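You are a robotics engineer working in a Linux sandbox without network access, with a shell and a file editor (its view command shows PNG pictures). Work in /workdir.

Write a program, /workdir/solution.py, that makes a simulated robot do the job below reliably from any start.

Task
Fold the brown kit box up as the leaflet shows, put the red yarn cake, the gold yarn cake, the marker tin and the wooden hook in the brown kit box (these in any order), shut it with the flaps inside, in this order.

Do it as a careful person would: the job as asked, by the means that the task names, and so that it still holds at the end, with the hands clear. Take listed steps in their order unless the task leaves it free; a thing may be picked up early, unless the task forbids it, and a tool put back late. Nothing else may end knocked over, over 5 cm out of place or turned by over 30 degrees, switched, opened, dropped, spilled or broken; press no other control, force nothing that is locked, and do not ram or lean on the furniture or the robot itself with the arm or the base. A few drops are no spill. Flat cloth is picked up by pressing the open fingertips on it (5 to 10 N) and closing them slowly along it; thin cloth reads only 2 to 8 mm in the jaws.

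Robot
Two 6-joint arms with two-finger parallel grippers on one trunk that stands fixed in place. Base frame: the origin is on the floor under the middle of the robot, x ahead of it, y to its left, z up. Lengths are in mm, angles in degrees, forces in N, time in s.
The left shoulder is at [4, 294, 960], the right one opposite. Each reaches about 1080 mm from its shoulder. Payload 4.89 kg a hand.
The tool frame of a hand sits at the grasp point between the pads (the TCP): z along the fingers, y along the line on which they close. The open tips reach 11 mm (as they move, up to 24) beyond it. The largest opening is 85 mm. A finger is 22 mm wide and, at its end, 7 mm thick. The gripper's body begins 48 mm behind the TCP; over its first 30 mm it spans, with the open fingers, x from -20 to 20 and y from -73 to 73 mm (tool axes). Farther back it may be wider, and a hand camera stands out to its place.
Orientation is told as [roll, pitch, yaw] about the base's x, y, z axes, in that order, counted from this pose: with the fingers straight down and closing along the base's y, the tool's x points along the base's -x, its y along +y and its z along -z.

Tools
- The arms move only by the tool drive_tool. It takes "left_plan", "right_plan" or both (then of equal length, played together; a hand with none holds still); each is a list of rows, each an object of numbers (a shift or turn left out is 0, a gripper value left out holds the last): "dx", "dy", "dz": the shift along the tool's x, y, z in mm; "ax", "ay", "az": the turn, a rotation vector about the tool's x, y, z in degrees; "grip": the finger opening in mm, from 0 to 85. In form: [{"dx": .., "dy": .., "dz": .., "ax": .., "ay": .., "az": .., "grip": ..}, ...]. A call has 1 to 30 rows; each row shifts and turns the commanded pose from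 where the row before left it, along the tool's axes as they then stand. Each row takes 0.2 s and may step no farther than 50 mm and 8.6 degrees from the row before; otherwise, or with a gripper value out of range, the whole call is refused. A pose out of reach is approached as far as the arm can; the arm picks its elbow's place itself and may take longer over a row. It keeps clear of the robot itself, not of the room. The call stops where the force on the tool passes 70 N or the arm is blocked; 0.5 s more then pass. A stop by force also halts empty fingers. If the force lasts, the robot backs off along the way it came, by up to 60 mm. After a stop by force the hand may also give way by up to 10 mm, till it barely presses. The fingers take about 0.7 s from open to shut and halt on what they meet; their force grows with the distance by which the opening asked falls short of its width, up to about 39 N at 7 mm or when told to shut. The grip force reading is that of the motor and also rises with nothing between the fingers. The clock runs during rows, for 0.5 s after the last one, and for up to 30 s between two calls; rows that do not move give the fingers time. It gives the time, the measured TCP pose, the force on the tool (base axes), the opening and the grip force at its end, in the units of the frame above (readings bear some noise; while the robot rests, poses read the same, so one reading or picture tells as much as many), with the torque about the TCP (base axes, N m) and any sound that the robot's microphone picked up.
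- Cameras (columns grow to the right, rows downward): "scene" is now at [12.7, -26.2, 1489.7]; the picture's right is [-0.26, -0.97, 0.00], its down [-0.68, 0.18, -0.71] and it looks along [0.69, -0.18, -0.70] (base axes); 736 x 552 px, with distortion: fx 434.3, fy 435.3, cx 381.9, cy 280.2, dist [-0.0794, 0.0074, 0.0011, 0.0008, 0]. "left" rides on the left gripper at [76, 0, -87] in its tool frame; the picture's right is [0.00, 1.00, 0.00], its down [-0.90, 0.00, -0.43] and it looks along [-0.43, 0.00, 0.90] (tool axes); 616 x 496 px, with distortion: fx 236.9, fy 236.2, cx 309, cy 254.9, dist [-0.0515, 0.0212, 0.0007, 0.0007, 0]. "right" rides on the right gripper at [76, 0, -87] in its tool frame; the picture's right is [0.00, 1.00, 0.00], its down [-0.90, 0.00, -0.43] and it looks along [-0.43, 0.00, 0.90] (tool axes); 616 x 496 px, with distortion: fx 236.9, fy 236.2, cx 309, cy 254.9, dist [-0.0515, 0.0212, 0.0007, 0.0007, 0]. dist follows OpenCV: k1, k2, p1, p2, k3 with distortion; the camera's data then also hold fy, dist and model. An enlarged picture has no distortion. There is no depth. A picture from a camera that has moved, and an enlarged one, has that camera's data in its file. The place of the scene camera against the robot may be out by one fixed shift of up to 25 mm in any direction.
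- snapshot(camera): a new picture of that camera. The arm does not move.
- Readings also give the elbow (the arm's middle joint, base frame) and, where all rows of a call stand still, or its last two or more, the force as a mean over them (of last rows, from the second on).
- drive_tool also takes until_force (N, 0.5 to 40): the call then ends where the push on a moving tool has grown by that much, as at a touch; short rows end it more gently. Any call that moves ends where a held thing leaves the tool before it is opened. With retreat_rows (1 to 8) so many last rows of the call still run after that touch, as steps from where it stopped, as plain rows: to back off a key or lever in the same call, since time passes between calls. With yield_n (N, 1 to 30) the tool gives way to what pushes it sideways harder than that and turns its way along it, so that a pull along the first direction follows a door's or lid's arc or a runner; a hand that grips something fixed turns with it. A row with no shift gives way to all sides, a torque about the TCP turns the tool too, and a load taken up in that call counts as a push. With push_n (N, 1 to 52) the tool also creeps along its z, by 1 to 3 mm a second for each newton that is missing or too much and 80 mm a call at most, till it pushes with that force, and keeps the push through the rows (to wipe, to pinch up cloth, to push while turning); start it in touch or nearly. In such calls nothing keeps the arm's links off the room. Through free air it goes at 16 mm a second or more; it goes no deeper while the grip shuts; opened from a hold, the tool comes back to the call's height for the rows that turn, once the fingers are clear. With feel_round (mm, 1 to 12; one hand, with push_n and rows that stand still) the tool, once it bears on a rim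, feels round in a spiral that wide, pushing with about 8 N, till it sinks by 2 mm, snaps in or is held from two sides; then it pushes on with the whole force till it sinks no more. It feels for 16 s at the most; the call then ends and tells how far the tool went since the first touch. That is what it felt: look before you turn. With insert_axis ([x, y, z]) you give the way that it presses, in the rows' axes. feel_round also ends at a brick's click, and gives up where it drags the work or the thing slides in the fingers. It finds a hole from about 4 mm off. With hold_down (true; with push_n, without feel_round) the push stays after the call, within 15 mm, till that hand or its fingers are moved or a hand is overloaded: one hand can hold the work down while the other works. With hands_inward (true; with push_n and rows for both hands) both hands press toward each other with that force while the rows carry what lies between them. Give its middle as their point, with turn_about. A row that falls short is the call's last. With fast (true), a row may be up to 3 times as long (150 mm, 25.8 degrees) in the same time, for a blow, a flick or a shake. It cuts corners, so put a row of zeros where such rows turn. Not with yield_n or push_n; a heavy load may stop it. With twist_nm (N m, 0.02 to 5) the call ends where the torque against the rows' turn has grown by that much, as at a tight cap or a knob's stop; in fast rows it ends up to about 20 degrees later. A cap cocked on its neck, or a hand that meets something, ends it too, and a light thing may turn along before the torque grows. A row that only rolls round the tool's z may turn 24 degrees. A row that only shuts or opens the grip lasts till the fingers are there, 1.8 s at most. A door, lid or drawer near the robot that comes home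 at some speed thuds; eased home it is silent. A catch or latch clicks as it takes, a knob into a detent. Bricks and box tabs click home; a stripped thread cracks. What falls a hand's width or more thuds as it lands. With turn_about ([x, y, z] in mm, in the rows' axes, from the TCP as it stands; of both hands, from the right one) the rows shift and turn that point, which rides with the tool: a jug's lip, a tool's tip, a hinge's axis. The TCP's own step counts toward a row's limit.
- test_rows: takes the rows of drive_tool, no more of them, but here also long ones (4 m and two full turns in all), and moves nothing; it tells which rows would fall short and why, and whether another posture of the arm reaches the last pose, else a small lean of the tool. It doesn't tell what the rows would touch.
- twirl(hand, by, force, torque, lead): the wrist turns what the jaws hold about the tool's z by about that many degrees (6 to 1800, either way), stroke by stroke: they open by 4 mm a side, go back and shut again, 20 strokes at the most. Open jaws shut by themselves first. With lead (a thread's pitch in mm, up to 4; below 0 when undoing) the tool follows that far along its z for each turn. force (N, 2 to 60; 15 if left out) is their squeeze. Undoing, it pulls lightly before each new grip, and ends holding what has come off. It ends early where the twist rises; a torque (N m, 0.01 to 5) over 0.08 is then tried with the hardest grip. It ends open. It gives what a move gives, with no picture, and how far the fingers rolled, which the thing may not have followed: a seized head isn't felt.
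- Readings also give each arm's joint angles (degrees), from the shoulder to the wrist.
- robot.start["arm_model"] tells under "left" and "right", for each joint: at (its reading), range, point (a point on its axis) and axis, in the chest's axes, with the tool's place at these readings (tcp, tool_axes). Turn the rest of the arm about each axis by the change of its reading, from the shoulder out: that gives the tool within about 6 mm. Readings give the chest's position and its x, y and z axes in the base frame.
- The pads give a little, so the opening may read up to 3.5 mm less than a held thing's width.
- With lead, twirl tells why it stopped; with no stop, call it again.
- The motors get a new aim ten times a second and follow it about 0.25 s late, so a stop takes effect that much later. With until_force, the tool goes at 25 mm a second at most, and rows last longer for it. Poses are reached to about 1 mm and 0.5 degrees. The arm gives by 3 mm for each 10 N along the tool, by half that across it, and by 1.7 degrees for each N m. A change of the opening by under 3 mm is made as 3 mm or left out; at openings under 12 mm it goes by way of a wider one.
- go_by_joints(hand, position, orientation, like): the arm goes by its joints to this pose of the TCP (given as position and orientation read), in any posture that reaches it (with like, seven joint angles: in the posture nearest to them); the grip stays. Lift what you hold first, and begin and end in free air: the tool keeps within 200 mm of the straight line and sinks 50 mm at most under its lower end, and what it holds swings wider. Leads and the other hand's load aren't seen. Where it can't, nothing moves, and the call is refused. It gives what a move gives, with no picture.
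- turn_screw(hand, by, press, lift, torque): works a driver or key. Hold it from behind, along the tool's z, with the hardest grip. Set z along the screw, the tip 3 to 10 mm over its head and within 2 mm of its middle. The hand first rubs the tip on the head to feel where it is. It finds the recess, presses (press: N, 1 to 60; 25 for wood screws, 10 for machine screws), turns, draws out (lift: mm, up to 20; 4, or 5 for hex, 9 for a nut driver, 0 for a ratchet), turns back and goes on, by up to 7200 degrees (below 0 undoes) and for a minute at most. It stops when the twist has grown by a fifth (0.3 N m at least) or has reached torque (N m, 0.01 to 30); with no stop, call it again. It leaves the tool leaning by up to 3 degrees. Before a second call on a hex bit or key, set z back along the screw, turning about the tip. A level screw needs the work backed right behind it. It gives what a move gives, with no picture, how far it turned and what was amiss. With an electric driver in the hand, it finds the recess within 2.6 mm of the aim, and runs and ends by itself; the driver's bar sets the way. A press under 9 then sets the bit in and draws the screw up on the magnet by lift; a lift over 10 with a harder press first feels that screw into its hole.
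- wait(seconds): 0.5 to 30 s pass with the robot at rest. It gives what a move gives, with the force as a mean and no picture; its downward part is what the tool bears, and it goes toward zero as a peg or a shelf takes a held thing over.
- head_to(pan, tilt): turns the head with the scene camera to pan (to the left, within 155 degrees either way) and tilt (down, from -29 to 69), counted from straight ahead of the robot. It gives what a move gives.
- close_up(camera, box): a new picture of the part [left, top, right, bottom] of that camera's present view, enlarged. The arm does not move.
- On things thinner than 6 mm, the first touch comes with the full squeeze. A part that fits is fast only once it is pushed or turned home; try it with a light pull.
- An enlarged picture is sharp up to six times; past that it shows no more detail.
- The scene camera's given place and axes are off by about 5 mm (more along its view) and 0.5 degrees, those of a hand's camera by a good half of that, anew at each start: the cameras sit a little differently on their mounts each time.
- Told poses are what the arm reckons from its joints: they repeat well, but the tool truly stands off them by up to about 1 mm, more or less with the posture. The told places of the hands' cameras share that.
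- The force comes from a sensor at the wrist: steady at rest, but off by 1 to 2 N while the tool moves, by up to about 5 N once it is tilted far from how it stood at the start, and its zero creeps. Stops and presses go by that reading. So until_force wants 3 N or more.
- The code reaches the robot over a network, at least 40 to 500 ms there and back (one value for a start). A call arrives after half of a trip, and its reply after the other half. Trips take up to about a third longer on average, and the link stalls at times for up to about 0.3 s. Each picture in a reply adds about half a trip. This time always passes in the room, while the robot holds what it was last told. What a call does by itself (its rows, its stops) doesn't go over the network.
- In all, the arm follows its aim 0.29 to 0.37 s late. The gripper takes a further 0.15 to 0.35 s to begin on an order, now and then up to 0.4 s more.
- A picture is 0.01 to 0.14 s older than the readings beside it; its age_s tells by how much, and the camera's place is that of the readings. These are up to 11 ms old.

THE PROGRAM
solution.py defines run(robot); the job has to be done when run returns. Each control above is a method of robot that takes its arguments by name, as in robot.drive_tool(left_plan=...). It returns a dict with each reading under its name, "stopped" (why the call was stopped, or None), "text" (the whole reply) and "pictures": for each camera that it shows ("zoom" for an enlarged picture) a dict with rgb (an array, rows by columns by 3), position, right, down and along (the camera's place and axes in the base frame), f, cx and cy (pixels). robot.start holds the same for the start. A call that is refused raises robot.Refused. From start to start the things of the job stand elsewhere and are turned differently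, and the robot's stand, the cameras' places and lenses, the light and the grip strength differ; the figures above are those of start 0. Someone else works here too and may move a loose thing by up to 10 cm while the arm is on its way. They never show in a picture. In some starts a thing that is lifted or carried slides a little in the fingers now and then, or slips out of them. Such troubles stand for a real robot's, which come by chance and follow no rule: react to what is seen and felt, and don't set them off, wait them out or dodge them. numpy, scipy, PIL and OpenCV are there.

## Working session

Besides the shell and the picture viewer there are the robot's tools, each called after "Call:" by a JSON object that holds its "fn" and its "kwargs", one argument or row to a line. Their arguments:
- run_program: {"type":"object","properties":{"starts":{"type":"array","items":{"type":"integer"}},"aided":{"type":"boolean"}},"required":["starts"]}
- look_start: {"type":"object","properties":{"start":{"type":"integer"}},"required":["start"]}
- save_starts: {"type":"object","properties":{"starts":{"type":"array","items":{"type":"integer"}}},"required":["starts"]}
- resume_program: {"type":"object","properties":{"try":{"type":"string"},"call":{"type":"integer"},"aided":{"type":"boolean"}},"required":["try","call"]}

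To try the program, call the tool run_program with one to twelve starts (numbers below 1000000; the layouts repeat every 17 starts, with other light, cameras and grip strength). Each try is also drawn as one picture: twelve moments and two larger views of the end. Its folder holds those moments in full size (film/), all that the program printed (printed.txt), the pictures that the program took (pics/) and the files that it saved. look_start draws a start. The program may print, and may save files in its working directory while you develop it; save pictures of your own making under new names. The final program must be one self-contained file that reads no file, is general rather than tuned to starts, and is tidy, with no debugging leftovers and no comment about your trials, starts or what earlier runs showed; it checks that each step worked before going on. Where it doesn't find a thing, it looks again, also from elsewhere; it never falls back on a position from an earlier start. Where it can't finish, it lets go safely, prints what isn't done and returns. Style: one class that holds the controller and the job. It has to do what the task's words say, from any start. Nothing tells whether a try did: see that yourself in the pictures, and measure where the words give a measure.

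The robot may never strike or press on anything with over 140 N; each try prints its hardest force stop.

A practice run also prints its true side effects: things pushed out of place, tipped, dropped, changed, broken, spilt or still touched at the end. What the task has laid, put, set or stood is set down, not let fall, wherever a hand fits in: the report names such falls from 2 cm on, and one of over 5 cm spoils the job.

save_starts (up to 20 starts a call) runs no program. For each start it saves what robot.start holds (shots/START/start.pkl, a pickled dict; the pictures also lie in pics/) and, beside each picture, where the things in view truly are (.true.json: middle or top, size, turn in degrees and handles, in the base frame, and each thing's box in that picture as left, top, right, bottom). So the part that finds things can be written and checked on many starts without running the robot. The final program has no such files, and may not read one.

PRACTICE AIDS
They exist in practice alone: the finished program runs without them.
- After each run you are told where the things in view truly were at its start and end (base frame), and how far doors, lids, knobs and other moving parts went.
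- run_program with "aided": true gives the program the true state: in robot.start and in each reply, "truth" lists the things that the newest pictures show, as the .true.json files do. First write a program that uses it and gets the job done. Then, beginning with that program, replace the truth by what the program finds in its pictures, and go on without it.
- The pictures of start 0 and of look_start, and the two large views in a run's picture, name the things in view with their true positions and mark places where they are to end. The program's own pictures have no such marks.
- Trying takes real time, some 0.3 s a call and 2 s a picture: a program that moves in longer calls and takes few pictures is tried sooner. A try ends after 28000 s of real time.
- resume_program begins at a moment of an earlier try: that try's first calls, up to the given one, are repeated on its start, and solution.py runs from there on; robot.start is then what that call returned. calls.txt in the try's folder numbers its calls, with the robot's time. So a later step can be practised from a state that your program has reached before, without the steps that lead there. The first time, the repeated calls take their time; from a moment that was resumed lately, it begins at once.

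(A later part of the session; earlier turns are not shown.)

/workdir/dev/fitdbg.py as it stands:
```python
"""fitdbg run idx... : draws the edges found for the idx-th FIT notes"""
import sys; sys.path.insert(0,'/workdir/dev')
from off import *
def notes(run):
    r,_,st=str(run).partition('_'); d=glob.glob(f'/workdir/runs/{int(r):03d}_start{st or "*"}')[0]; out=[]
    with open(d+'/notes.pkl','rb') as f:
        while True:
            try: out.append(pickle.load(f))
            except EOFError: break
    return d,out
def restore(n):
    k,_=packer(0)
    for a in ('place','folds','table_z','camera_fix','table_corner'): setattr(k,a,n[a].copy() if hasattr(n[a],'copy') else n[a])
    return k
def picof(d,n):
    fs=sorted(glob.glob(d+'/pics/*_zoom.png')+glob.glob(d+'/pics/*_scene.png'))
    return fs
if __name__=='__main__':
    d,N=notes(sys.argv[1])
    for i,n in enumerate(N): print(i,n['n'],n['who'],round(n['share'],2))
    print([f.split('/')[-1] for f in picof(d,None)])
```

```bash
cd /workdir; cat src/d_fold.py src/f_shut.py
```

```text
    # ---------------------------------------------------------------- laying the blank ready

    def find_blank(self):
        self.rest(*HANDS)
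        for pan, tilt in ((-8, 46), (10, 46), (-28, 46)):
            self.call('head_to', pan=pan, tilt=tilt)
            self.call('wait', seconds=0.5)
            self.overview = self.picture('scene')
            self.camera_fix['scene'] = np.zeros(6)
            self.search(self.overview, range(-180, 180, 4))
            if self.fit([self.overview], (20, 10, 5), ['scene']) > 0.6:
                self.fit([self.box_view()], (12, 6, 3), ['scene'])
                self.table_corner = self.find_table_corner(self.overview)
                if self.table_corner is not None:
                    return
        raise Setback("the flat box and the table's corner were not found")

    def square_up(self, slack=(12, 10, 4)):
        """Has the box lie at the table's corner, where both arms reach round it and the near
        side, the near wing and the end of the lid stand out over the edge."""
        goal = vec(*(self.table_corner + (118, -243)), 0)
        for _ in range(6):
            self.locate()
            if (np.abs(goal - self.place) < slack).all() or 'back wall' in self.folds:
                return
            self.slide_blank(goal)
            slack = (5, 5, 1.5)
        raise Setback('the box could not be slid into place')

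    def slide_blank(self, goal):
        """Drags the blank with a fingertip on each end. Only the one with the longer way presses
        hard, since a pressed panel is slow to turn."""
        spots = {'left': vec(0, 190, CARD), 'right': vec(0, -15 if 'front wall' in self.folds else -150, CARD)}
        self.rest(*HANDS)
        heights = [self.touch_down(hand, spots[hand], attitude(), doubt=12) for hand in HANDS]
        self.table_z += np.mean(heights) - CARD
        start, pressed = self.place, {hand: self.where(hand, fingertip()) for hand in HANDS}
        with_slip = goal - start + np.clip((goal - start) / 2, (-5, -5, -1), (5, 5, 1))
        leader = max(HANDS, key=lambda hand: np.linalg.norm(
            (turn(Z, goal[2]) - self.frame) @ spots[hand] + (goal - start) * (1, 1, 0)))
        ways = {hand: [] for hand in HANDS}
        for share in (0, 0, 0, 0.2, 0.4, 0.6, 0.8, 1, 1):
            self.place = start + with_slip * (share, min(2 * share, 1), share)
            for hand in HANDS:
                ways[hand].append(self.pose(pressed[hand] - Z * (10 if hand == leader else 2.5), attitude()))
        self.drive(ways, step=12, swing=2)
        self.drive({hand: [self.shifted(hand, rise * Z) for rise in (13, 50)] for hand in HANDS})
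        self.place = goal

    def calibrate(self):
        """Ties the cameras to the arms. Each hand's camera looks at the blank from several sides,
        so that its own mounting error drops out."""
        self.locate()
        views = [self.box_view()]
        for hand, stations in (('left', ((220, -90, 230), (20, -90, 180), (60, 0, 260), (60, 90, 230))),
                               ('right', ((-110, 0, 150), (-30, 0, 260), (-80, 90, 200), (-30, -60, 200)))):
            for v, yaw, height in stations:
                self.move(hand, *self.over(hand, self.pose((0, v, height), attitude(yaw), opening=85), 160))
                self.call('wait', seconds=0.5)
                views.append(self.picture(hand))
            self.rest(hand)
        place, fixes = self.place, dict(self.camera_fix)
        corner = self.rays(self.overview, vec(*self.table_corner, self.table_z))
        self.fit(views[1:], (30, 15, 8), HANDS)
        if self.fit(views, (30, 15, 6, 3), list(fixes)) < 0.45:
            self.place, self.camera_fix = place, fixes
            raise Setback('the cameras do not agree on where the flat box is')
        eye, axes = self.camera_pose(self.overview)
        self.table_corner, = self.cast(self.overview, np.array([eye + axes @ vec(*corner, 1)]))

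    # ---------------------------------------------------------------- folding

    @staticmethod
    def hinge(name):
        """A panel's crease point, the way out from it and the panel's length."""
        _, crease, out, outline = PANELS[name]
        return vec(*crease, CARD / 2), out, max((np.array(outline) - crease) @ out[:2])

    def break_crease(self, name, yaw, force, overhanging):
        """Presses a fingertip against the edge of a flat panel and draws it up by friction, far
        enough that it stays raised. Returns whether the panel came along."""
        hand = 'left'
        crease, out, length = self.hinge(name)
        axes = attitude(yaw, 6, -out)
        edge = fingertip(x=-PAD_WIDTH / 2 * np.sign(axes[:, 0] @ out))

        def at(reach, rise):
            return self.pose(crease + reach * out + rise * Z, axes, edge)

        if overhanging:
            self.approach(hand, at(length + 7, 5))
            level = -4
        else:
            level = self.touch_down(hand, (crease + (length + 7) * out) * (1, 1, 0), axes, edge) - 0.7
        self.move(hand, at(length + 7, level - crease[2]), at(length + 2, level - crease[2]))
        self.push(hand, -out, force, [0 * Z] * 4)
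        slack = (self.where(hand, edge) - crease) @ out - length
        rises = np.linspace(0, length / 2, math.ceil(length / 5) + 1)
        self.push(hand, -out, force, [rises[1] * Z + back * out for back in np.diff(np.sqrt(length ** 2 - rises ** 2))])
        position, aimed = self.aim[hand]
        arm = self.to_box(position + aimed @ edge) - crease - slack * out
        radius, angle = math.hypot(arm @ out, arm[2]), math.degrees(math.atan2(arm[2], arm @ out))

        def on_arc(degrees, reach):
            c, s = cos_sin(degrees)
            return at(slack + reach * c, reach * s)

        self.move(hand, *[on_arc(degrees, radius) for degrees in np.linspace(angle, 65, 6)[1:]])
        pressed = self.force(hand)
        self.move(hand, on_arc(55, radius), on_arc(45, radius), on_arc(40, length + 15), on_arc(52, length + 30))
        return (pressed - self.force(hand)) @ out > 2

    def bend(self, hand, name, start, end, seconds, yaw=0, lean=0, along=0):
        """Pushes a raised panel over from behind and holds it there, so that its crease sets.
        Returns whether the panel pushed back."""
        crease, out, length = self.hinge(name)
        axes = attitude(yaw, lean, -out)
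        edge = fingertip(x=-PAD_WIDTH / 2 * np.sign(axes[:, 0] @ out))

        def at(degrees, away=0):
            c, s = cos_sin(degrees)
            if degrees <= 96:
                reach, rise = length * c + 1.5 * s + 12 * math.tan(math.radians(lean)), length * s - 12
            else:
                reach, rise = (length - 12) * c + 1.5 * s, (length - 12) * s - 1.5 * c
            return self.pose(crease + along * V + (reach + away) * out + max(rise, 1.5) * Z, axes, edge)

        angles = [*range(start, min(end, 95), 13), *np.linspace(min(end, 100), end, math.ceil(max(end - 100, 0) / 11) + 1)]
        self.approach(hand, at(start, 6))
        self.move(hand, *map(at, angles))
        pressed = self.steady_force(hand, seconds)
        self.move(hand, *[at(degrees) for degrees in angles[-2::-1] if degrees > 50], at(50))
        return np.linalg.norm(pressed - self.steady_force(hand, 0.5)) > 1.5

    def fold_up(self, name, end, seconds, stays_at, yaw=0, force=13, overhanging=False):
        if name in self.folds:
            return
        self.locate()
        if not (self.break_crease(name, yaw, force, overhanging) and self.bend('left', name, 20, end, seconds, yaw)):
            raise Setback(f'the {name} did not come up')
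        self.folds[name] = stays_at

    def fold_ear(self, hand, side, end):
        """Sweeps an ear round with a fingertip near its foot, well past square, then feels for
        its top edge where that should now be."""
        name, su, sv = f'{side} {end} ear', SIDES[side], 1 if end == 'back' else -1
        if name in self.folds:
            return
        corners = np.array([(i * x, j * y, 0) for x, y in ((11, 6.5), (7.5, 13)) for i in (-1, 1) for j in (-1, 1)])

        def at(angle, height=12):
            c, s = cos_sin(angle)
            along, behind = vec(-su * s, sv * c, 0), vec(su * c, sv * s, 0)
            tip = vec(su * 96.5, sv * 73.3, height) + 46 * along + (CARD / 2 + max(corners @ behind)) * behind
            return self.pose(tip, attitude())

        self.approach(hand, at(-22))
        self.move(hand, *map(at, np.linspace(-10, 165, 14)))
        self.call('wait', seconds=2)
        self.move(hand, *map(at, np.linspace(150, 70, 7), np.linspace(12, 36, 7)))
        self.touch_down(hand, vec(su * 72, sv * 73.3, WALL - 1), attitude())
        self.folds[name] = 90

    def pin_with_right(self, v, force):
        self.pin('right', vec(0, v, CARD), attitude(90, 35, -V), force, fingertip(x=PAD_WIDTH / 2))

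    def pin_with_left(self):
        if 'left' not in self.pinning:
            self.rest(*HANDS)
            self.pin('left', vec(0, 40, CARD), attitude(0, 40, V), 35, fingertip(y=PAD_DEPTH))
            self.locate()

    def fold_sides(self):
        self.square_up()
        self.pin_with_right(-45, 35)
        for side in SIDES:
            self.fold_up(f'{side} side', 146, 4, 83, overhanging=side == 'near')

    def fold_back_ears(self):
        self.locate()
        if 'right' not in self.pinning:
            self.pin_with_right(-45, 35)
        for side in SIDES:
            self.fold_ear('left', side, 'back')

    def fold_front_ears(self):
        self.pin_with_left()
        for side in SIDES:
            self.fold_ear('right', side, 'front')
        for side in reversed(SIDES):
            self.bend('right', f'{side} side', 40, 93, 0.5, lean=10 * (side == 'far'), along=-45)

    def raise_front(self):
        """Walks two fingertips up the long front panel's edge, then pushes it upright.

        One finger lifts the edge as far as friction lets it; the other then takes over from lower
        down, where it has the panel's underside before it."""
        hand, opening, length = 'right', 40, 107.7
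        first, second = (fingertip(opening, -PAD_WIDTH / 2, y * (opening / 2 + PAD_DEPTH)) for y in (1, -1))
        axes = turn(Z, -6) @ attitude(90, 4, V)
        end = vec(-first[1], -76.5 - length, 0)

        def aimed(point):
            return self.to_box(self.aim[hand][0] + self.aim[hand][1] @ point)

        level = self.touch_down(hand, end - 7 * V, axes, first, opening) - 0.7
        self.move(hand, *[self.pose(end - gap * V + level * Z, axes, first, opening) for gap in (7, 2)])
        self.push(hand, V, 9, [0 * Z] * 4)
        self.push(hand, V, 9, [2.5 * Z + 0.12 * k * V for k in range(8)])
        pivot, axes = aimed(first), turn(V, 15) @ axes
        self.move(hand, self.pose(pivot, axes, first, opening), swing=3)
        square = self.pose(pivot, turn(Z, 6) @ axes, first, opening)
        axes = turn(Z, 12) @ axes
        self.move(hand, square, self.pose(self.to_box(square[0] + square[1] @ second), axes, second, opening), swing=2)
        for k in range(5):
            self.push(hand, V, 5.5, [3 * Z + (0.9 + 0.5 * k) * V] * 4)
        u, v, z = self.where(hand, second)
        if not 92 < math.hypot(v + 76.5, z) < 112:
            raise Setback('the front wall did not come up')
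        self.move(hand, *[self.pose((u, -78 - length * c, length * s - 11.5), axes, second, opening)
                          for c, s in map(cos_sin, (60, 75, 88))], step=10)
        self.move(hand, self.pose((0, -150, 110), axes, opening=opening))

    def at_front(self, v, z, opening=0, lean=0, point=None):
        """The right hand's pose across the front wall, off the middle to leave the left hand room."""
        return self.pose((-20, v, z), attitude(0, lean, -V), point, opening)

    def roll_front(self):
        """Stands the front wall up and rolls the inner wall over the ears with one finger, until
        the other can drop behind the front wall."""
        def under(degrees, lean):
            c, s = cos_sin(degrees)
            return self.at_front(-78 - 107.7 * c, 107.7 * s, 0, lean, vec(0, 2 * PAD_DEPTH, 6))

        def rolled(degrees, opening=0):
            c, s = cos_sin(degrees)
            return self.at_front(-83 - opening / 2 + 44 * s - 1.5 * c, 52.5 + 44 * c + 1.5 * s, opening)

        self.approach('right', under(18, 30))
        self.move('right', *map(under, range(30, 91, 10), (30, 30, 28, 22, 15, 7, 0)), step=12)
        self.move('right', *map(rolled, (10, 20, 35, 50, 65, 80)), step=4)
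        for opening in (14, 27, 40):
            self.move('right', *[rolled(80, opening)] * 3)
        self.move('right', rolled(90, 40), step=3)

    def catch_roll(self):
        """Stands up a rolled front wall that has sprung open, and gets it between the fingers."""
        poses = [self.at_front(v, z, 40, lean, fingertip(40, y=-20))
                 for v, z, lean in ((-130, 30, 45), (-100, 36, 42), (-79, 42, 35), (-79, 42, 0))]
        self.approach('right', poses[0])
        self.move('right', *poses[1:], step=6, swing=4)

    def pinch_walls(self):
        """Draws the inner wall down and against the ears, first at half height, then at its foot."""
        self.follow('right', self.at_front(-59, 22, 40), step=3)
        for stage in ((-62.5, 22, 32), (-66.5, 22, 24), (-69.5, 22, 18), (-72, 22, 13), (-66, 22, 28),
                      (-66, 9, 28), (-69, 9, 18), (-70, 9, 12), (-72, 9, 0), (-71.5, 9, 14)):
            self.move('right', *[self.at_front(*stage)] * 3)

    def press_tabs(self):
        """Presses the rolled wall down while its foot is pinched, until the tabs click home."""
        edge = fingertip(y=PAD_DEPTH)
        self.pin('left', vec(78, -71, WALL + 2), attitude(0, 45, V), 25, edge)
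        for force in (35, 45, 50):
            self.grip('right', 0)
            self.push('left', -Z, force, [0 * Z] * 5, hold_down=True)
            self.grip('right', 14)
            if 'click' in self.sounds and self.where('left', edge)[2] < WALL + 2:
                self.grip('right', 30)
                return
        raise Setback('the tabs did not go into their slots')

    def lock_front(self):
        self.square_up()
        if self.folds.get('inner wall') == FRONT_LOCKED['inner wall']:
            return
        self.pin_with_left()
        self.guesses, self.sounds = [FRONT_RAISED, FRONT_SPRUNG, FRONT_LOCKED], ''
        if 'front wall' not in self.folds:
            self.raise_front()
        if 'inner wall' in self.folds:
            self.catch_roll()
        else:
            self.roll_front()
        self.pinch_walls()
        self.press_tabs()
        self.rest(*HANDS)
        self.locate()
        if self.folds.get('inner wall') != FRONT_LOCKED['inner wall']:
            raise Setback('the front wall did not stay up')

    def crease_lid(self):
        """The wings are set square, so that they will pass the side walls. The flap is left
        springy: it holds the lid shut by pressing on the front wall from inside."""
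        self.square_up()
        self.pin_with_right(160, 35)
        self.fold_up('flap', 112, 2, 62, yaw=-90, force=17, overhanging=True)
        for side in SIDES:
            self.fold_up(f'{side} wing', 175, 3, 96, overhanging=side == 'near')

    @staticmethod
    def on_lid(back, lid, reach, off=CARD / 2):
        """A point outside the lid, so far from its crease, for given folds of back wall and lid."""
        wall, top = (vec(0, *cos_sin(degrees)) for degrees in (back, back + lid))
        return vec(0, 76.5, CARD / 2) + 51 * wall + reach * top + off * np.cross(top, U)

    def raise_lid(self):
        """Takes the lid from under its overhanging end and stands the back wall up."""
        edge = fingertip(x=-PAD_WIDTH / 2)

        def at(back, lid, reach, lean):
            return self.pose(self.on_lid(back, lid, reach), attitude(-90, lean), edge)

        self.rest(*HANDS)
        self.square_up()
        if 'back wall' in self.folds:
            return
        self.pin('right', vec(0, -20, CARD), attitude(90, 30, -V), 20, fingertip(x=PAD_WIDTH / 2))
        self.locate()
        self.guesses = [LID_RAISED]
        self.approach('left', self.pose((0, 315, -12), attitude(-90, 60), edge))
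        self.move('left', self.pose((0, 256, -12), attitude(-90, 60), edge), step=15)
        way_up = ((0, 0, 128, 60), (5, 3, 128, 60), (12, 8, 126, 60), (20, 12, 124, 57), (30, 15, 120, 52),
                  (45, 15, 115, 45), (60, 15, 112, 38), (75, 15, 110, 30), (90, 18, 110, 25))
        self.move('left', *[at(*stage) for stage in way_up], step=14)
        self.call('wait', seconds=3)
        way_back = (80, 12, 110, 25), (65, 8, 110, 30), (50, 5, 110, 35), (35, 0, 110, 40)
        self.move('left', *[at(*stage) for stage in way_back], self.pose((0, 320, 80), attitude(-90, 40), edge), step=15)
        self.rest(*HANDS)
        self.locate()
        if 'back wall' not in self.folds:
            raise Setback('the back wall did not stay up')
    # ---------------------------------------------------------------- shutting

    def behind_lid(self, back, lid, reach, lean, opening, gap=0):
        """The left hand's pose with its front finger on the outside of the lid."""
        axes = attitude(0, lean)
        spot = self.on_lid(back, lid, reach, CARD / 2 + gap)
        normal = self.on_lid(back, lid, reach, 1) - self.on_lid(back, lid, reach, 0)
        tip = fingertip(opening, y=-opening / 2)
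        corners = [tip, tip - (0, PAD_DEPTH, 0), tip - (0, 2 * PAD_DEPTH, PAD_DEPTH)]
        return self.pose(spot, axes, min(corners, key=lambda corner: axes @ corner @ normal), opening)

    def astride(self, ajar):
        """The left hand's pose with one finger behind the back wall and the other on the lid."""
        opening, heel, reach = 76, vec(0, 79, 40), 70
        for _ in range(8):
            chord = self.on_lid(90, 90 - ajar, reach) - heel
            reach += opening - np.linalg.norm(chord)
        lean = math.degrees(math.atan2(chord[2], -chord[1]))
        return self.pose(heel, attitude(0, lean), fingertip(opening, y=opening / 2), opening)

    def shut_lid(self):
        """The left hand brings the lid down and backs the box while the right tucks the flap in."""
        self.locate()
        if self.folds['lid'] == LID_SHUT['lid']:
            return
        self.pin('right', vec(0, -78, WALL - 1), attitude(90, 36, -V), 15, fingertip(x=2))
        self.locate()
        self.guesses = LID_AJAR + [LID_SHUT]
        ready = self.behind_lid(30, 0, 110, 70, 0, gap=15)
        self.approach('left', (ready[0] + self.frame @ (100 * V), *ready[1:]))
        self.move('left', ready, *[self.behind_lid(*stage) for stage in (
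            (45, 4, 105, 68, 0), (60, 8, 100, 60, 0), (75, 12, 90, 55, 0), (90, 18, 85, 50, 0),
            (90, 30, 80, 45, 20), (90, 42, 75, 40, 45), (90, 54, 72, 38, 76))], step=15)
        self.follow('left', self.astride(28), step=6)
        edge, upright = fingertip(x=-PAD_WIDTH / 2), attitude(90, 5, -V)
        self.follow('right', self.shifted('right', vec(0, -8, 6)), self.shifted('right', vec(0, -38, 16)))
        self.settle('right', self.pose((0, -108, 84), upright, edge))
        self.follow('right', *[self.pose((0, v, z), upright, edge) for v, z in ((-84, 81), (-76, 73), (-68, 66), (-61, 61))], step=6)
        self.follow('left', *map(self.astride, (22, 17, 12)), step=5, swing=2)
        self.follow('right', self.pose((0, -72, 63), upright, edge), self.pose((0, -130, 110), upright, edge))
        self.follow('left', *map(self.astride, (6, -0.5)), step=5, swing=2)
        self.call('wait', seconds=3)
        self.follow('left', self.shifted('left', vec(0, 4, 4)), self.shifted('left', vec(0, 20, 35)))
        self.rest(*HANDS)
        self.call('wait', seconds=3)
        self.locate()
        if self.folds['lid'] != LID_SHUT['lid']:
            raise Setback('the lid did not stay shut')
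```

```bash
cd /workdir; cat src/e_pack.py; cat mk
```

```text
    # ---------------------------------------------------------------- the things in the pictures

    def inside(self, points):
        """Whether points of the base frame are over the box's floor."""
        return (np.abs(self.to_box(points)[..., :2] - (0, 3)) < (93, 71)).all(-1)

    def colour_map(self, view, low, high, height):
        """A plan of part of the table with the name of the nearest known colour at each point."""
        bare, _ = self.plan_view(view, 'tints', self.table_corner + (20, -950), self.table_corner + (470, -380), 5)
        bare = bare[~np.isnan(bare[..., 0])]
        if len(bare) > 600:
            warmth = bare @ (1, -1)
            self.table_tint[view['camera']] = np.median(bare[warmth <= np.percentile(warmth, 60)], 0)
        tints, points = self.plan_view(view, 'tints', low, high, 1, height)
        tints = np.nan_to_num(cv2.GaussianBlur(tints - self.table_tint[view['camera']], (0, 0), 1.2))
        known = {**OTHER_TINTS, **{name: item.tint for name, item in ITEMS.items()}}
        nearest = np.argmin([np.linalg.norm(tints - tint, axis=2) for tint in known.values()], 0)
        colours = np.array(list(known))[nearest]
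        # Things near the box take on the card's colour. On its dim floor the hook's handle shows only
        # as a streak that is less green.
        unwalled = np.ones(colours.shape, np.uint8)
        for corners in self.shape().values():
            if WALL / 2 < corners[:, 2].max() < WALL + 10:
                fill(unwalled, self.cast(view, self.to_base(corners), height) - points[0, 0, :2], 0)
        from_walls = cv2.distanceTransform(unwalled, cv2.DIST_L2, 3)
        purple = np.clip(128 + 100 * tints.sum(2), 0, 255).astype(np.uint8)
        streak = cv2.subtract(purple, cv2.medianBlur(purple, 55)) > 7
        brown = np.isin(colours, ('card', 'shaded card', 'wooden hook'))
        colours[brown & (from_walls < 80)] = 'wooden hook'
        colours[brown & self.inside(points) & ~streak] = 'floor'
        colours[brown & (from_walls < 2.5)] = 'card'
        colours[(self.inside(points) | (unwalled == 0)) & (tints[..., 0] < -0.06)] = 'marker tin'
        return colours, points

    def spot(self, view, name, low, high, near):
        """The middles and headings of all that has a thing's colour and size, the nearest first."""
        item = ITEMS[name]
        colours, points = self.colour_map(view, low, high, item.height / 2)
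        mask = (colours == name).astype(np.uint8)
        for operation, size in ((cv2.MORPH_CLOSE, item.width // 5), (cv2.MORPH_OPEN, 7)):
            mask = cv2.morphologyEx(mask, operation, cv2.getStructuringElement(cv2.MORPH_ELLIPSE, (size | 1,) * 2))
        found = []
        for contour in cv2.findContours(mask, cv2.RETR_EXTERNAL, cv2.CHAIN_APPROX_NONE)[0]:
            moments = cv2.moments(cv2.convexHull(contour))
            middle = points[0, 0] + vec(moments['m01'], moments['m10'], 0) / moments['m00']
            sight = middle - view['position']
            slant = math.hypot(*sight[:2]) / abs(sight[2])
            smear = item.height * slant
            width, length = sorted(cv2.minAreaRect(contour)[1])
            whole = ((contour > 0) & (contour < np.subtract(mask.shape[::-1], 1))).all()
            if (whole and 0.7 * item.width - 2 < width < item.width + 10 + smear / 2
                    and 0.75 * item.length < length < item.length + 12 + 1.2 * smear
                    and cv2.contourArea(contour) > 0.65 * width * length):
                heading = math.degrees(math.atan2(2 * moments['mu11'], moments['mu02'] - moments['mu20'])) / 2
                # The top looks larger than the foot, and things in the box stand on its floor.
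                too_far = item.width * item.height / 3 / abs(sight[2]) + CARD * slant * self.inside(middle)
                found.append((middle - too_far * sight * (1, 1, 0) / math.hypot(*sight[:2]), heading))
        return sorted(found, key=lambda thing: np.linalg.norm(thing[0][:2] - near))

    def shank(self, view, middle, heading):
        """The step from the end of the hook's handle to its tip."""
        along, across = turn(Z, heading)[:, :2].T
        strength = {}
        for side in (1, -1):
            reach = side * (ITEMS['wooden hook'].length / 2 + np.arange(8, HOOK_SHANK - 10))
            grid = middle + reach[:, None, None] * along + np.arange(-11, 12)[:, None] * across
            light = self.sample(view, 'light', self.rays(view, grid))
            ridge = light[:, 4:-4] - (light[:, :-8] + light[:, 8:]) / 2
            strength[side] = np.median(np.abs(np.nan_to_num(ridge)).max(1))
        return max(strength, key=strength.get) * HOOK_SHANK * along

    def look_down(self, name, at, span):
        """Looks for a thing round a point with the right hand's camera. Returns a Sighting or None."""
        self.call('wait', seconds=0.5)
        view, item = self.picture('right'), ITEMS[name]
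        found = self.spot(view, name, at[:2] - span, at[:2] + span, at[:2])
        if not found:
            return None
        middle, heading = found[0]
        foot = vec(*middle[:2], self.table_z + CARD * self.inside(middle))
        if item.length == item.width:
            return Sighting(view, foot, foot, None)
        shank = self.shank(view, middle, heading)
        return Sighting(view, foot + shank / 2, foot + shank / 4, heading)

    def look_into_box(self, name):
        self.move('right', *self.over('right', self.pose((0, -10, 125), attitude(), opening=85), 120))
        return self.look_down(name, self.to_base((0, 0, 0)), 110)

    def hover(self, name, near):
        """Looks for a thing from close above a point."""
        axes = self.reaching(near)
        self.move('right', *self.over('right', (near + ITEMS[name].height / 2 * Z - 125 * axes[:, 2], axes, 85), 120))
        return self.look_down(name, near, 165)

    def table_views(self, low, high):
        """Views of part of the table: the scene camera's, then some from the right hand, held high."""
        self.rest(*HANDS)
        yield self.close_up(np.array([(x, y, self.table_z) for x, _ in (low, high) for _, y in (low, high)]), 0)
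        for y in (high[1] - 130, low[1] + 230):
            self.move('right', *self.over('right', (vec(low[0] + 140, y, self.table_z + 220), attitude(), 85), 200))
            self.call('wait', seconds=0.5)
            yield self.picture('right')

    def find_item(self, name):
        """Sights a thing from close above. Once it has been lifted, it may be in the box."""
        if name in self.lifted:
            self.locate()
            if seen := self.look_into_box(name):
                return seen
        low, high = self.table_corner + (-25, -1000), self.table_corner + (560, -290)
        for view in self.table_views(low, high):
            for middle, _ in self.spot(view, name, low, high, self.place[:2])[:2]:
                if seen := self.hover(name, middle):
                    return seen
        raise Setback(f'the {name} was not found')

    # ---------------------------------------------------------------- packing

    @staticmethod
    def reaching(at, yaw=None):
        """The right hand's axes over a point; it tips about its closing line to reach far ones."""
        out = at[:2] - RIGHT_ARM_BASE
        if yaw is None:
            yaw = math.degrees(math.atan2(out[1], out[0]))
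        ahead = turn(Z, yaw)[:, 0]
        lean = np.clip((np.linalg.norm(out) - UPRIGHT_REACH) / 4, 0, 32) * (ahead[:2] @ out) / np.linalg.norm(out)
        return attitude(yaw, lean, -ahead)

    def roomiest_yaw(self, item, seen):
        """The yaw at which the open fingers are farthest from whatever lies round a round thing."""
        middle = seen.foot[:2]
        colours, points = self.colour_map(seen.view, middle - 90, middle + 90, item.height / 2)
        others = points[~np.isin(colours, ('table', 'floor')), :2] - middle
        others = others[np.linalg.norm(others, axis=1) > item.width / 2 + 14]
        far = np.linalg.norm(middle - RIGHT_ARM_BASE) > UPRIGHT_REACH

        def room(yaw):
            finger = turn(Z, yaw)[:2, 1] * (item.width / 2 + 20)
            return min(np.linalg.norm(others - side * finger, axis=1).min(initial=28) for side in (1, -1))

        return max(range(-20, 41, 10) if far else range(-75, 91, 15), key=lambda yaw: room(yaw) - abs(yaw) / 50)

    def draw_off_wall(self, item, seen):
        """Draws a thing away by its top if it lies too near the front wall to be gripped."""
        u, v, z = self.to_box(seen.grasp)
        away, gap = np.sign(v + 73), abs(v + 73) - 5
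        if not item.smooth or abs(u) > 120 or gap > 55:
            return False
        self.touch_down('right', vec(u, -73 + away * (5 + max(gap, 17)), z + item.height), attitude(90))
        self.push('right', -Z, 6, [0 * V] * 2 + [away * 3 * V] * round((62 - gap) / 3))
        self.move('right', self.shifted('right', 70 * Z))
        self.locate()
        return True

    def pick(self, name, seen):
        """Takes a thing that has been sighted, looking at it again until it is right under the
        fingers. Returns the hand's yaw and the thing's foot in the tool frame."""
        hand, item = 'right', ITEMS[name]
        for _ in range(4):
            if not seen:
                break
            if self.draw_off_wall(item, seen):
                seen = self.hover(name, seen.foot)
                continue
            yaw = self.roomiest_yaw(item, seen) if seen.heading is None else seen.heading
            axes = self.reaching(seen.grasp, yaw)
            opening = item.width + (13 if self.inside(seen.foot) else 22)
            tip = seen.grasp + Z * (item.hold + abs(axes[2, 0]) * PAD_WIDTH / 2) + 4 * axes[:, 2] * (1, 1, 0)
            position = tip - axes @ fingertip(item.width)
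            self.settle(hand, (position + (item.height + 28) * Z, axes, opening))
            planned, seen = seen, self.look_down(name, seen.foot, 165)
            if seen and np.linalg.norm(seen.grasp - planned.grasp) < (opening - item.width) / 3:
                if self.move(hand, (position, axes, opening), step=5, until_force=5):
                    raise Setback(f'the fingers met something beside the {name}')
                self.grip(hand, item.width - 7)
                if abs(self.width(hand) - item.width) > 5:
                    raise Setback(f'the {name} was not between the fingers')
                self.holding = True
                self.lifted.add(name)
                return yaw, (planned.foot - position) @ axes
        raise Setback(f'the {name} was lost from sight')

    def carry(self, name, *poses):
        """Moves the thing in the right hand, making sure after each leg that it is still there."""
        for pose in poses:
            for _ in range(4):
                halted = self.move('right', pose)
                if halted:
                    self.call('wait', seconds=1)
                if self.width('right') < ITEMS[name].width - 5.5:
                    self.holding = False
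                    raise Setback(f'the {name} slipped out of the fingers')
                if not halted:
                    break

    def put(self, name, yaw, foot):
        """Carries the thing in the right hand low over the table, across the middle of the front wall,
        where there is room to take it up again should it fall, and sets it down in its slot."""
        hand = 'right'
        (u, v), picked, opening = ITEMS[name].slot, self.aim[hand][1], self.opening[hand]
        low, high, lane = 44, WALL + 19, u / 4

        def at(*place, axes=turn(Z, -yaw) @ picked):
            return self.pose(place, axes, foot, opening)

        if self.inside(self.aim[hand][0] + picked @ foot):
            self.carry(name, self.shifted(hand, high * Z))
        else:
            self.carry(name, self.shifted(hand, low * Z), at(lane, -230, low, axes=self.frame.T @ picked),
                       at(lane, -190, low))
            self.locate()
            self.carry(name, at(lane, -150, low), at(lane, -125, high), at(lane, -15, high))
        self.carry(name, at(u, v, high))
        if self.move(hand, at(u, v, CARD - 8), step=5, until_force=3) != 'touch':
            self.carry(name, self.shifted(hand, 0 * Z))
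        if self.where(hand, foot)[2] > CARD + 15:
            raise Setback(f'the {name} did not go down to the floor of the box')
        self.let_go()

    def let_go(self):
        """Opens the right hand just enough to free what it has set down, and lifts it clear."""
        self.grip('right', min(self.width('right') + 10, 85))
        self.holding = False
        self.move('right', self.shifted('right', 10 * Z), self.shifted('right', 70 * Z), step=15)

    def set_aside(self):
        """Sets what the right hand holds down on the table, in front of the box."""
        _, v, z = self.where('right', fingertip())
        if v > -150:
            up = (WALL + 30 - z) * Z
            self.move('right', self.shifted('right', up), self.shifted('right', up + (-170 - v) * V))
        self.move('right', self.shifted('right', -100 * Z), step=5, until_force=3)
        self.let_go()

    def pack(self, name):
        self.put(name, *self.pick(name, self.find_item(name)))
        seen = self.look_into_box(name)
        if seen and (np.linalg.norm(self.to_box(seen.foot)[:2] - ITEMS[name].slot) > 15 or abs(seen.heading or 0) > 15):
            raise Setback(f'the {name} lies askew in the box')

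#!/usr/bin/env python3
"""mk [final] | mk [run-number first-step] [--last step] [--extra file]"""
import sys,glob,base64,pickle,py_compile
a=sys.argv[1:]; opt={}
while len(a)>1 and a[-2].startswith('--'): opt[a[-2][2:]]=a[-1]; a=a[:-2]
s=''.join(open(p).read() for p in sorted(glob.glob('/workdir/src/*.py')))
if a!=['final']:
    st=first=None
    if a:
        r,_,st=a[0].partition('_'); d=glob.glob(f'/workdir/runs/{int(r):03d}_start{st or "*"}')[0]; first=a[1]; raw=open(f'{d}/state_{first}.pkl','rb').read()
        st=base64.b64encode(raw).decode(); print(d.split('/')[-1],'call',pickle.loads(raw)['n'])
    s+=open('/workdir/dev/harness.py').read()+f'STATE={st!r}\nFIRST={first!r}\nLAST={opt.get("last")!r}\n'
    if 'extra' in opt: s+=open('/workdir/dev/'+opt['extra']).read()
open('/workdir/solution.py','w').write(s); py_compile.compile('/workdir/solution.py',doraise=True)
```

```bash
cd /workdir; ls runs/060_start13 runs/060_start13/film | head -60; sed -n 1,30p runs/060_start13/calls.txt | cut -c1-250; ./pr 56_13 | head -24 | cut -c1-200; ./pr 60_13 | sed -n 34,60p | cut -c1-200
```

```text
runs/060_start13:
calls.txt
film
film.png
log.txt
notes.pkl
pics
printed.txt
solution.py
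state_calibrate.pkl
state_crease_lid.pkl
state_end.pkl
state_find_blank.pkl
state_fold_back_ears.pkl
state_fold_front_ears.pkl
state_fold_sides.pkl
state_gold.pkl
state_lock_front.pkl
state_marker.pkl
state_raise_lid.pkl
state_red.pkl
state_shut_lid.pkl
state_square_up.pkl
state_wooden.pkl

runs/060_start13/film:
00_0s.png
01_35s.png
02_63s.png
03_101s.png
04_146s.png
05_206s.png
06_256s.png
07_361s.png
08_503s.png
09_659s.png
10_732s.png
11_845s.png
1 3.3 s drive_tool
2 5.1 s drive_tool
3 6.3 s head_to
4 7.3 s wait
5 7.4 s snapshot
6 8.0 s close_up
7 8.2 s close_up
8 12.9 s drive_tool
9 14.4 s drive_tool
10 15.2 s drive_tool
11 17.2 s drive_tool
12 22.0 s drive_tool
13 23.5 s drive_tool
14 24.3 s drive_tool
15 26.2 s drive_tool
16 29.6 s drive_tool
17 30.4 s drive_tool
18 34.0 s drive_tool
19 34.9 s drive_tool
20 38.9 s drive_tool
21 38.9 s close_up
22 39.1 s snapshot
23 39.3 s close_up
24 43.7 s drive_tool
25 45.2 s drive_tool
26 46.0 s drive_tool
27 48.1 s drive_tool
28 52.9 s drive_tool
29 54.3 s drive_tool
30 55.2 s drive_tool
runs/056_start13
== find_blank call 0 t=0 
1 rest<find_blank L[400.2 480.5 235.5] F[0. 0.2 -0.4]
2 rest<find_blank R[330.2 -559.6 235.8] F[0.5 0.4 -0.2]
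3 find_blank<attempt head_to
4 find_blank<attempt wait L[-0.3 -0.1 -0.3] R[0.4 0.5 -0.1]
5 picture<find_blank snapshot
 FIT 0.85 place[724.2 -156.4 33.1] moved[-15.8 3.6 1.1] err[16.2 11.6 0.1] scene[0. 0.8 0.8 -0.5 0.1 -0.1]
6 picture<close_up close_up
 FIT 0.95 place[727.3 -159.5 33.1] moved[3. -3.1 0.1] err[19.3 8.5 0.1] scene[-0. 3.5 3.7 -0.1 0.2 -0.2]
== square_up call 6 t=8 
7 picture<close_up close_up
 FIT 0.95 place[727.3 -159.5 33.1] moved[0. 0. -0.] err[19.3 8.5 0.1]
8 approach<touch_down L[0.7 189.9 89.] F[0.3 0.5 0.1]
9 settle<approach L[0.8 190.1 13.6] F[0.1 0.3 0.3]
10 settle<approach L[0.1 190.6 14.7] F[-0.3 0.1 0.2]
11 touch_down<slide_blank L[-0.1 190.3 2.9] F[0. 0.2 0.4] STOP touch
12 approach<touch_down R[-0.9 -150.1 90.6] F[0.9 0.3 -0.3]
13 settle<approach R[-0. -149.7 15.5] F[-0.2 0.5 -0.4]
14 settle<approach R[-0.8 -150.4 14.3] F[0.7 0.5 -0.4]
15 touch_down<slide_blank R[-0.4 -150.5 3.6] F[0.9 0.4 0.9] STOP touch
16 slide_blank<square_up L[-0.5 190.4 1.9] F[-9.2 -0.5 21.2] R[-0.2 -150.1 3.3] F[2.8 0.2 4.2]
17 slide_blank<square_up L[0.3 190.5 42.5] F[-0.1 0.2 -0.4] R[-0.3 -150.1 51.] F[-0.2 0.2 -1.3]
18 rest<locate L[-287.6 465.3 235.6] F[0.1 0.3 -0.6]
25 settle<approach L[-1.8 190.2 14.1] F[0.6 0.3 -0.1]
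26 settle<approach L[0.9 189.8 15.4] F[0. 0.3 0.2]
27 touch_down<slide_blank L[0.5 189.8 2.7] F[0. -0.1 0.6] STOP touch
28 approach<touch_down R[-0.2 -149.5 91.1] F[0.1 0.8 0.2]
29 settle<approach R[-0.3 -149.6 14.8] F[0.5 0.4 -0.2]
30 settle<approach R[0.7 -150.2 16.3] F[-0.1 0.9 -0.4]
31 touch_down<slide_blank R[0.4 -150.1 3.3] F[0.3 0.8 0.7] STOP touch
32 slide_blank<square_up L[-0.4 189.1 2.] F[-9.7 -0.7 23.2] R[0.1 -149.7 3.3] F[2. 0.7 4.]
33 slide_blank<square_up L[0.3 189.6 42.3] F[0.3 0.1 0.] R[-0.1 -149.7 50.7] F[0.2 1. -0.7]
34 rest<locate L[-290.6 464.2 235.9] F[0.2 0.4 -0.1]
35 rest<locate R[-361.5 -574.7 235.1] F[0.2 0.6 -0.5]
36 picture<close_up close_up
 FIT 0.08 place[694.9 10.6 -2.5] moved[4.5 -4.9 -2.5] err[-0.1 17.6 -13.5]
37 picture<locate snapshot
38 picture<close_up close_up
 FIT 0.85 place[713.8 1.7 10.8] moved[-1.2 -3.3 -1.2] err[18.8 8.7 -0.2]
39 approach<touch_down L[0.6 190.4 89.] F[-0. 0.3 -0.1]
40 settle<approach L[0.4 191.7 13.] F[0.1 -0. 0.2]
41 settle<approach L[-0.2 189.7 15.1] F[-0.4 0.4 -0.1]
42 touch_down<slide_blank L[0.1 189.8 2.4] F[-0. 0.5 0.8] STOP touch
43 approach<touch_down R[0.7 -149.8 90.4] F[-0.2 0.1 -0.4]
44 settle<approach R[0.1 -150.1 14.8] F[0.6 1.1 0.4]
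45 settle<approach R[0.2 -150.1 14.9] F[0.3 1.2 0.4]
46 touch_down<slide_blank R[-0.1 -150.1 3.4] F[0.2 1.2 1.2] STOP touch
47 slide_blank<square_up L[-0.4 190.2 2.4] F[-2.2 0.2 5.7] R[4.9 -149.4 2.8] F[6.6 1.3 15.5]
48 slide_blank<square_up L[0.4 190. 49.6] F[-0.2 0.2 -0.6] R[0.1 -149.6 44.1] F[0.1 0.8 -0.3]
49 rest<locate L[-290.7 464.5 236.4] F[0.1 0.1 -0.1]
```

```bash
cd /workdir; ./pr 60_16 | sed -n '/== wooden/,/== red/p' | cut -c1-200 | head -70; cat dev/spotdbg.py
```

```text
== wooden call 294 t=618 LS=88 LF=90 LB=92 RS=88 RF=90 RB=91 IW=89 WT=91 FW=89 FL=61 LW=99 RW=98 LID=6 BW=42
295 picture<close_up close_up
 SPOT scene wooden hook 
296 table_views<find_item R[3.9 -181.3 207.8] F[-0.4 0.6 -0.3] g85
297 table_views<find_item wait L[1.1 0.9 -0.3] R[-0.4 0.3 -0.5]
298 picture<table_views snapshot
 SPOT right wooden hook 
299 table_views<find_item R[8.2 -531.3 208.3] F[-0.5 1.4 -0.1] g85
300 table_views<find_item wait L[1. 0.7 -0.3] R[-0.4 1.6 -0.1]
301 picture<table_views snapshot
 SPOT right wooden hook 
SETBACK the wooden hook was not found
302 back_off<attempt R[7.8 -530.7 237.9] F[-0.7 0.1 -0.6] g85
303 rest<back_off R[-327.6 -673.1 236.4] F[0.6 0.6 -1.]
304 picture<close_up close_up
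 SPOT scene wooden hook 
305 table_views<find_item R[-0.1 -179.5 209.9] F[-0.1 0.5 -0.6] g85
306 table_views<find_item wait L[1. 0.5 0.4] R[-0.3 0.8 -0.6]
307 picture<table_views snapshot
 SPOT right wooden hook 
308 table_views<find_item R[7.6 -528.9 210.4] F[0.4 0.7 0.4] g85
309 table_views<find_item wait L[1.2 0.5 0.5] R[0.3 0.5 0.4]
310 picture<table_views snapshot
 SPOT right wooden hook [1044.2 -189.6] box[379.9 -291.1] h18 err[343.2 310.4] yaw-27.0 +1 more
311 hover<find_item R[320. -303.8 114.2] F[0.2 0.3 1.] g85
312 look_down<hover wait L[0.6 0.9 0.3] R[-0. 0.2 0.8]
313 picture<look_down snapshot
 SPOT right wooden hook 
314 hover<find_item R[12.1 -592.4 131.2] F[0.4 1. -0.2] g85
315 look_down<hover wait L[1. 0.8 0.1] R[0.1 1.2 -0.4]
316 picture<look_down snapshot
 SPOT right wooden hook [669.7 -484.] box[10.7 -592.1] h-26 err[-31.3 16.] yaw-27.0
317 settle<pick R[22.8 -597.3 49.5] F[0.5 0.8 0.4] g38
318 settle<pick R[22.7 -598.5 48.4] F[0.5 0.5 0.] g38
319 look_down<pick wait L[0.9 0.9 -0.1] R[0.4 0.5 -0.1]
320 picture<look_down snapshot
 SPOT right wooden hook [669.8 -484.5] box[10.8 -592.6] h-27 err[-31.2 15.5] yaw-27.0
321 pick<pack R[22.8 -598.5 4.8] F[-0. 0.2 0.] g38
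322 grip<pick R[22.7 -598.5 2.7] F[-0. 0.2 -0.1] g16
323 carry<put R[22.4 -598.2 46.] F[0.6 0.9 -0.5] g16 hook[42. -608. 52.]y-26
324 carry<put R[-9.5 -224.4 46.4] F[0.6 0.3 -0.2] g16 hook[10. -233. 52.]y-26
325 carry<put R[-10.8 -189.4 45.7] F[0.7 0.3 -0.8] g16 hook[11. -189. 52.]y-1
326 picture<close_up close_up
 FIT 0.92 place[669.6 108.5 -1.] moved[0. 0.2 -0.] err[-0.4 -0.5 -0.]
327 carry<put R[-11.4 -150. 45.6] F[0.4 0.5 0.] g16 hook[10. -149. 52.]y-1
328 carry<put R[-11.1 -124.3 74.4] F[-0.3 0.6 -0.5] g16 hook[11. -124. 81.]y-1
329 carry<put R[-10.7 -14.1 74.7] F[-0.1 0.4 -0.9] g16 hook[11. -14. 81.]y-1
330 carry<put R[-10.7 47.2 74.9] F[0.3 0.3 -1.3] g16 hook[12. 48. 81.]y-1
331 put<pack R[-10.4 47.5 5.5] F[0.4 1. 1.4] g16 STOP touch hook[12. 48. 11.]y-1
332 grip<let_go R[-10.4 47.5 6.2] F[0.1 1.1 0.4] g26
333 let_go<put R[-10.7 47.3 76.1] F[0.3 0.3 0.5] g26
334 look_into_box<pack R[0.5 -10.5 124.8] F[0.3 0.4 -0.6] g85
335 look_down<look_into_box wait L[1. 0.9 0.2] R[0.3 0.3 -0.7]
336 picture<look_down snapshot
 SPOT right wooden hook [658.1 156.] box[-12.3 47.3] h-3 err[-23.9 0.] yaw-1.0
== red call 336 t=694 LS=88 LF=90 LB=92 RS=88 RF=90 RB=91 IW=89 WT=91 FW=89 FL=61 LW=99 RW=98 LID=6 BW=42
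"""spotdbg run call... : plan views and colour maps of the SPOT notes at these call numbers"""
import sys; sys.path.insert(0,'/workdir/dev')
from fitdbg import *
PAL={'table':(60,60,90),'card':(200,160,90),'shaded card':(140,100,40),'floor':(90,90,90),'wooden hook':(255,0,255),'marker tin':(0,200,200),'red yarn cake':(255,0,0),'gold yarn cake':(255,255,0)}
def paint(m):
    o=np.zeros(m.shape+(3,),np.uint8)
    for n,c in PAL.items(): o[m==n]=c
    return o
if __name__=='__main__':
    d,N=notes(sys.argv[1]); ims=[]
    for n in N:
        if n['kind']=='spot' and str(n['n']) in sys.argv[2:]:
            k=restore(n); k.table_tint=n['table_tint']; cam,shot=n['shots'][0]; v=k.as_view(cam,shot); name,low,high,near=n['args']
            print(n["n"],k.spot(v,name,low,high,near)); near=k.place[:2] if high[0]-low[0]>400 else near
            low,high=(near-130,near+130) if cam!='scene' else (k.place[:2]-(130,230),k.place[:2]+(130,30)); h=ITEMS[name].height/2
            m,_=k.colour_map(v,low,high,h); v['rgb']=shot['rgb'].astype(np.float32); rgb,_=k.plan_view(v,'rgb',low,high,0.65,h)
            ims.append(np.vstack([np.nan_to_num(rgb[:400,:400]).astype(np.uint8),cv2.resize(paint(m),(400,400),interpolation=0)]))
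    cv2.imwrite('/workdir/pics/sheet.png',np.hstack(ims)[...,::-1])
```

```bash
cd /workdir; cat dev/harness.py; cat runs/060_start13/printed.txt | head; cat pr
```

```text
# ======== development harness
import pickle, base64, traceback, sys as _sys
np.set_printoptions(precision=1, suppress=True, linewidth=250)
_log=open('log.txt','w',buffering=1)
def log(*a): _log.write(' '.join(map(str,a))+'\n')
SH={'left side':'LS','right side':'RS','left front ear':'LF','right front ear':'RF','left back ear':'LB','right back ear':'RB','front wall':'FW','wall top':'WT','inner wall':'IW','back wall':'BW','lid':'LID','lid flap':'FL','left lid wing':'LW','right lid wing':'RW'}
KEEP=('aim','opening','pinning','place','folds','table_z','table_corner','camera_fix','sounds','guesses','table_tint')
class Dev(KitPacker):
    n=0
    def __init__(s,robot):
        s.T={}; s.ALL={}; s.shown={}; super().__init__(robot)
    def caller(s):
        f=_sys._getframe(2); o=[]
        while f:
            if f.f_code.co_name not in ('call','drive','move','run','stage','<module>','pause','follow','wrap') and f.f_code.co_filename==Dev.caller.__code__.co_filename: o.append(f.f_code.co_name)
            f=f.f_back
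        return '<'.join(o[:2])
    def call(s,control,**k):
        s.n+=1; r=super().call(control,**k); ch=''
        for t in r.get('truth') or []:
            if t['name'] in ('yarn cake','marker tin','wooden hook'):
                c=np.array(t['centre'],float); same=[(np.linalg.norm(c-o['centre']),i) for i,o in s.ALL.items() if o['name']==t['name']]
                if len(same)<(2 if 'yarn' in t['name'] else 1) and min(same,default=(99,))[0]>20: s.ALL[len(s.ALL)]=t; continue
                d,i=min(same); s.ALL[i]=t
                if d>2.5: ch+=f" {t['name'][-4:].strip()}{s.to_box(c).round()}y{t['yaw']:.0f}"
        for t in r.get('truth') or []:
            s.T[t['name']]=t; key=SH.get(t['name'][14:])
            if key and abs(s.shown.get(key,0)-t['now'])>=1.5: s.shown[key]=t['now']; ch+=f" {key}={t['now']:.0f}"
        o=f"{s.n} {s.caller()}"
        if control=='drive_tool':
            for h in HANDS:
                if h+'_plan' in k:
                    g=s.reading[h+'_grip_width']
                    o+=f" {h[0].upper()}{s.where(h,fingertip(g))} F{s.force(h)}"+(f" g{g:.0f}" if g>1 else '')
        else: o+=' '+control+(' L%s R%s'%(s.force('left'),s.force('right')) if control=='wait' else '')
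        if r.get('stopped'): o+=' STOP '+('touch' if 'as much as' in r['stopped'] else r['stopped'][:70])
        if r.get('heard'): o+=f" HEARD {r['heard']}"
        log(o+ch); return r
    def fit(s,views,reaches,cameras=()):
        p=s.place.copy(); q=super().fit(views,reaches,cameras); b=s.T.get('brown kit box')
        log(f"  FIT {q:.2f} place{s.place} moved{s.place-p}",f"err{s.place-vec(*b['centre'][:2],b['yaw'])}" if b else '',*[f'{c}{s.camera_fix[c]}' for c in cameras])
        s.note('fit',dict(share=q,shots=[(v['camera'],v['shot']) for v in views[:1]],before=p)); return q
    def as_view(s,camera,shot): return dict(KitPacker.as_view(camera,shot),shot=dict(shot))
    def spot(s,view,name,low,high,near):
        R=super().spot(view,name,low,high,near); r=R[0] if R else None; c=[t for t in s.ALL.values() if t['name'][-4:]==name[-4:]]
        o=f'  SPOT {view["camera"]} {name} '
        if r:
            o+=f'{r[0][:2]} box{s.to_box(r[0])[:2]} h{r[1]:.0f}'
            if c: t=min(c,key=lambda t:np.linalg.norm(r[0]-t['centre'])); o+=f" err{(r[0]-t['centre'])[:2]}"+(f" yaw{t['yaw']}" if 'hook' in name else '')
        log(o+(f' +{len(R)-1} more' if len(R)>1 else '')); s.note('spot',dict(share=float(bool(r)),shots=[(view['camera'],view['shot'])],args=(name,low,high,near))); return R
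    def note(s,kind,extra):
        with open('notes.pkl','ab') as f: pickle.dump(dict(kind=kind,n=s.n,who=s.caller(),T=s.T,shown=s.shown,**{k:getattr(s,k,None) for k in KEEP},**extra),f)
    def attempt(s,step):
        name=step.__name__ if hasattr(step,'__name__') else step.args[0].split()[0] if step.args else 'square_up'
        if s.skipping and name!=FIRST or s.over_: return None
        s.skipping=False; s.mark(name)
        def wrap():
            try: step()
            except (Setback,s.robot.Refused) as e: log('SETBACK',e); print(name,'setback:',str(e)[:80]); raise
        r=super().attempt(wrap)
        if name==LAST: s.over_=True
        return r
    def mark(s,name):
        st={k:getattr(s,k) for k in KEEP if hasattr(s,k)}; st['n']=s.n; st['shown']=s.shown
        pickle.dump(st,open(f'state_{name}.pkl','wb')); log(f"== {name} call {s.n} t={s.reading['t']:.0f}",' '.join(f'{k}={v:.0f}' for k,v in s.shown.items()))
    def locate(s):
        g=bool(s.guesses); super().locate()
        if g: log('  FOLDS',{k:v for k,v in s.folds.items() if k in('front wall','inner wall','back wall','lid')})
def run(robot):
    d=Dev(robot); d.skipping=bool(FIRST); d.over_=False
    if STATE:
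        for k,v in pickle.loads(base64.b64decode(STATE)).items(): setattr(d,k,v)
        d.overview=d.picture('scene')
    try:
        d.run(); d.mark('end')
    except Exception:
        log('FAILED',traceback.format_exc()[-900:]); print(traceback.format_exc()[-300:])
def _snap(s,at=(0,0,40),r=130):
    s.close_up(s.to_base([vec(*at)+r*vec(i,j,0)*.8 for i in(-1,1) for j in(-1,1)]),0); log('  SNAP',s.n+1)
Dev.snap=_snap
square_up setback: an arm was stopped (stopped in row 14 (left hand): the force on the tool passed 
The box is folded, packed and shut.
#!/bin/bash
# pr [run-number[_start]]  -> log without blanks
cd /workdir; if [ -n "$1" ]; then r=${1%%_*}; s=${1#*_}; if [ "$r" = "$1" ]; then d=$(ls -d runs/$(printf %03d $r)_* | head -1); else d=runs/$(printf %03d $r)_start$s; fi; else d=$(ls -d runs/* | sort -V | tail -1); fi; echo $d
sed 's/  */ /g; s/\[ /[/g; s/ \]/]/g' $d/log.txt
```

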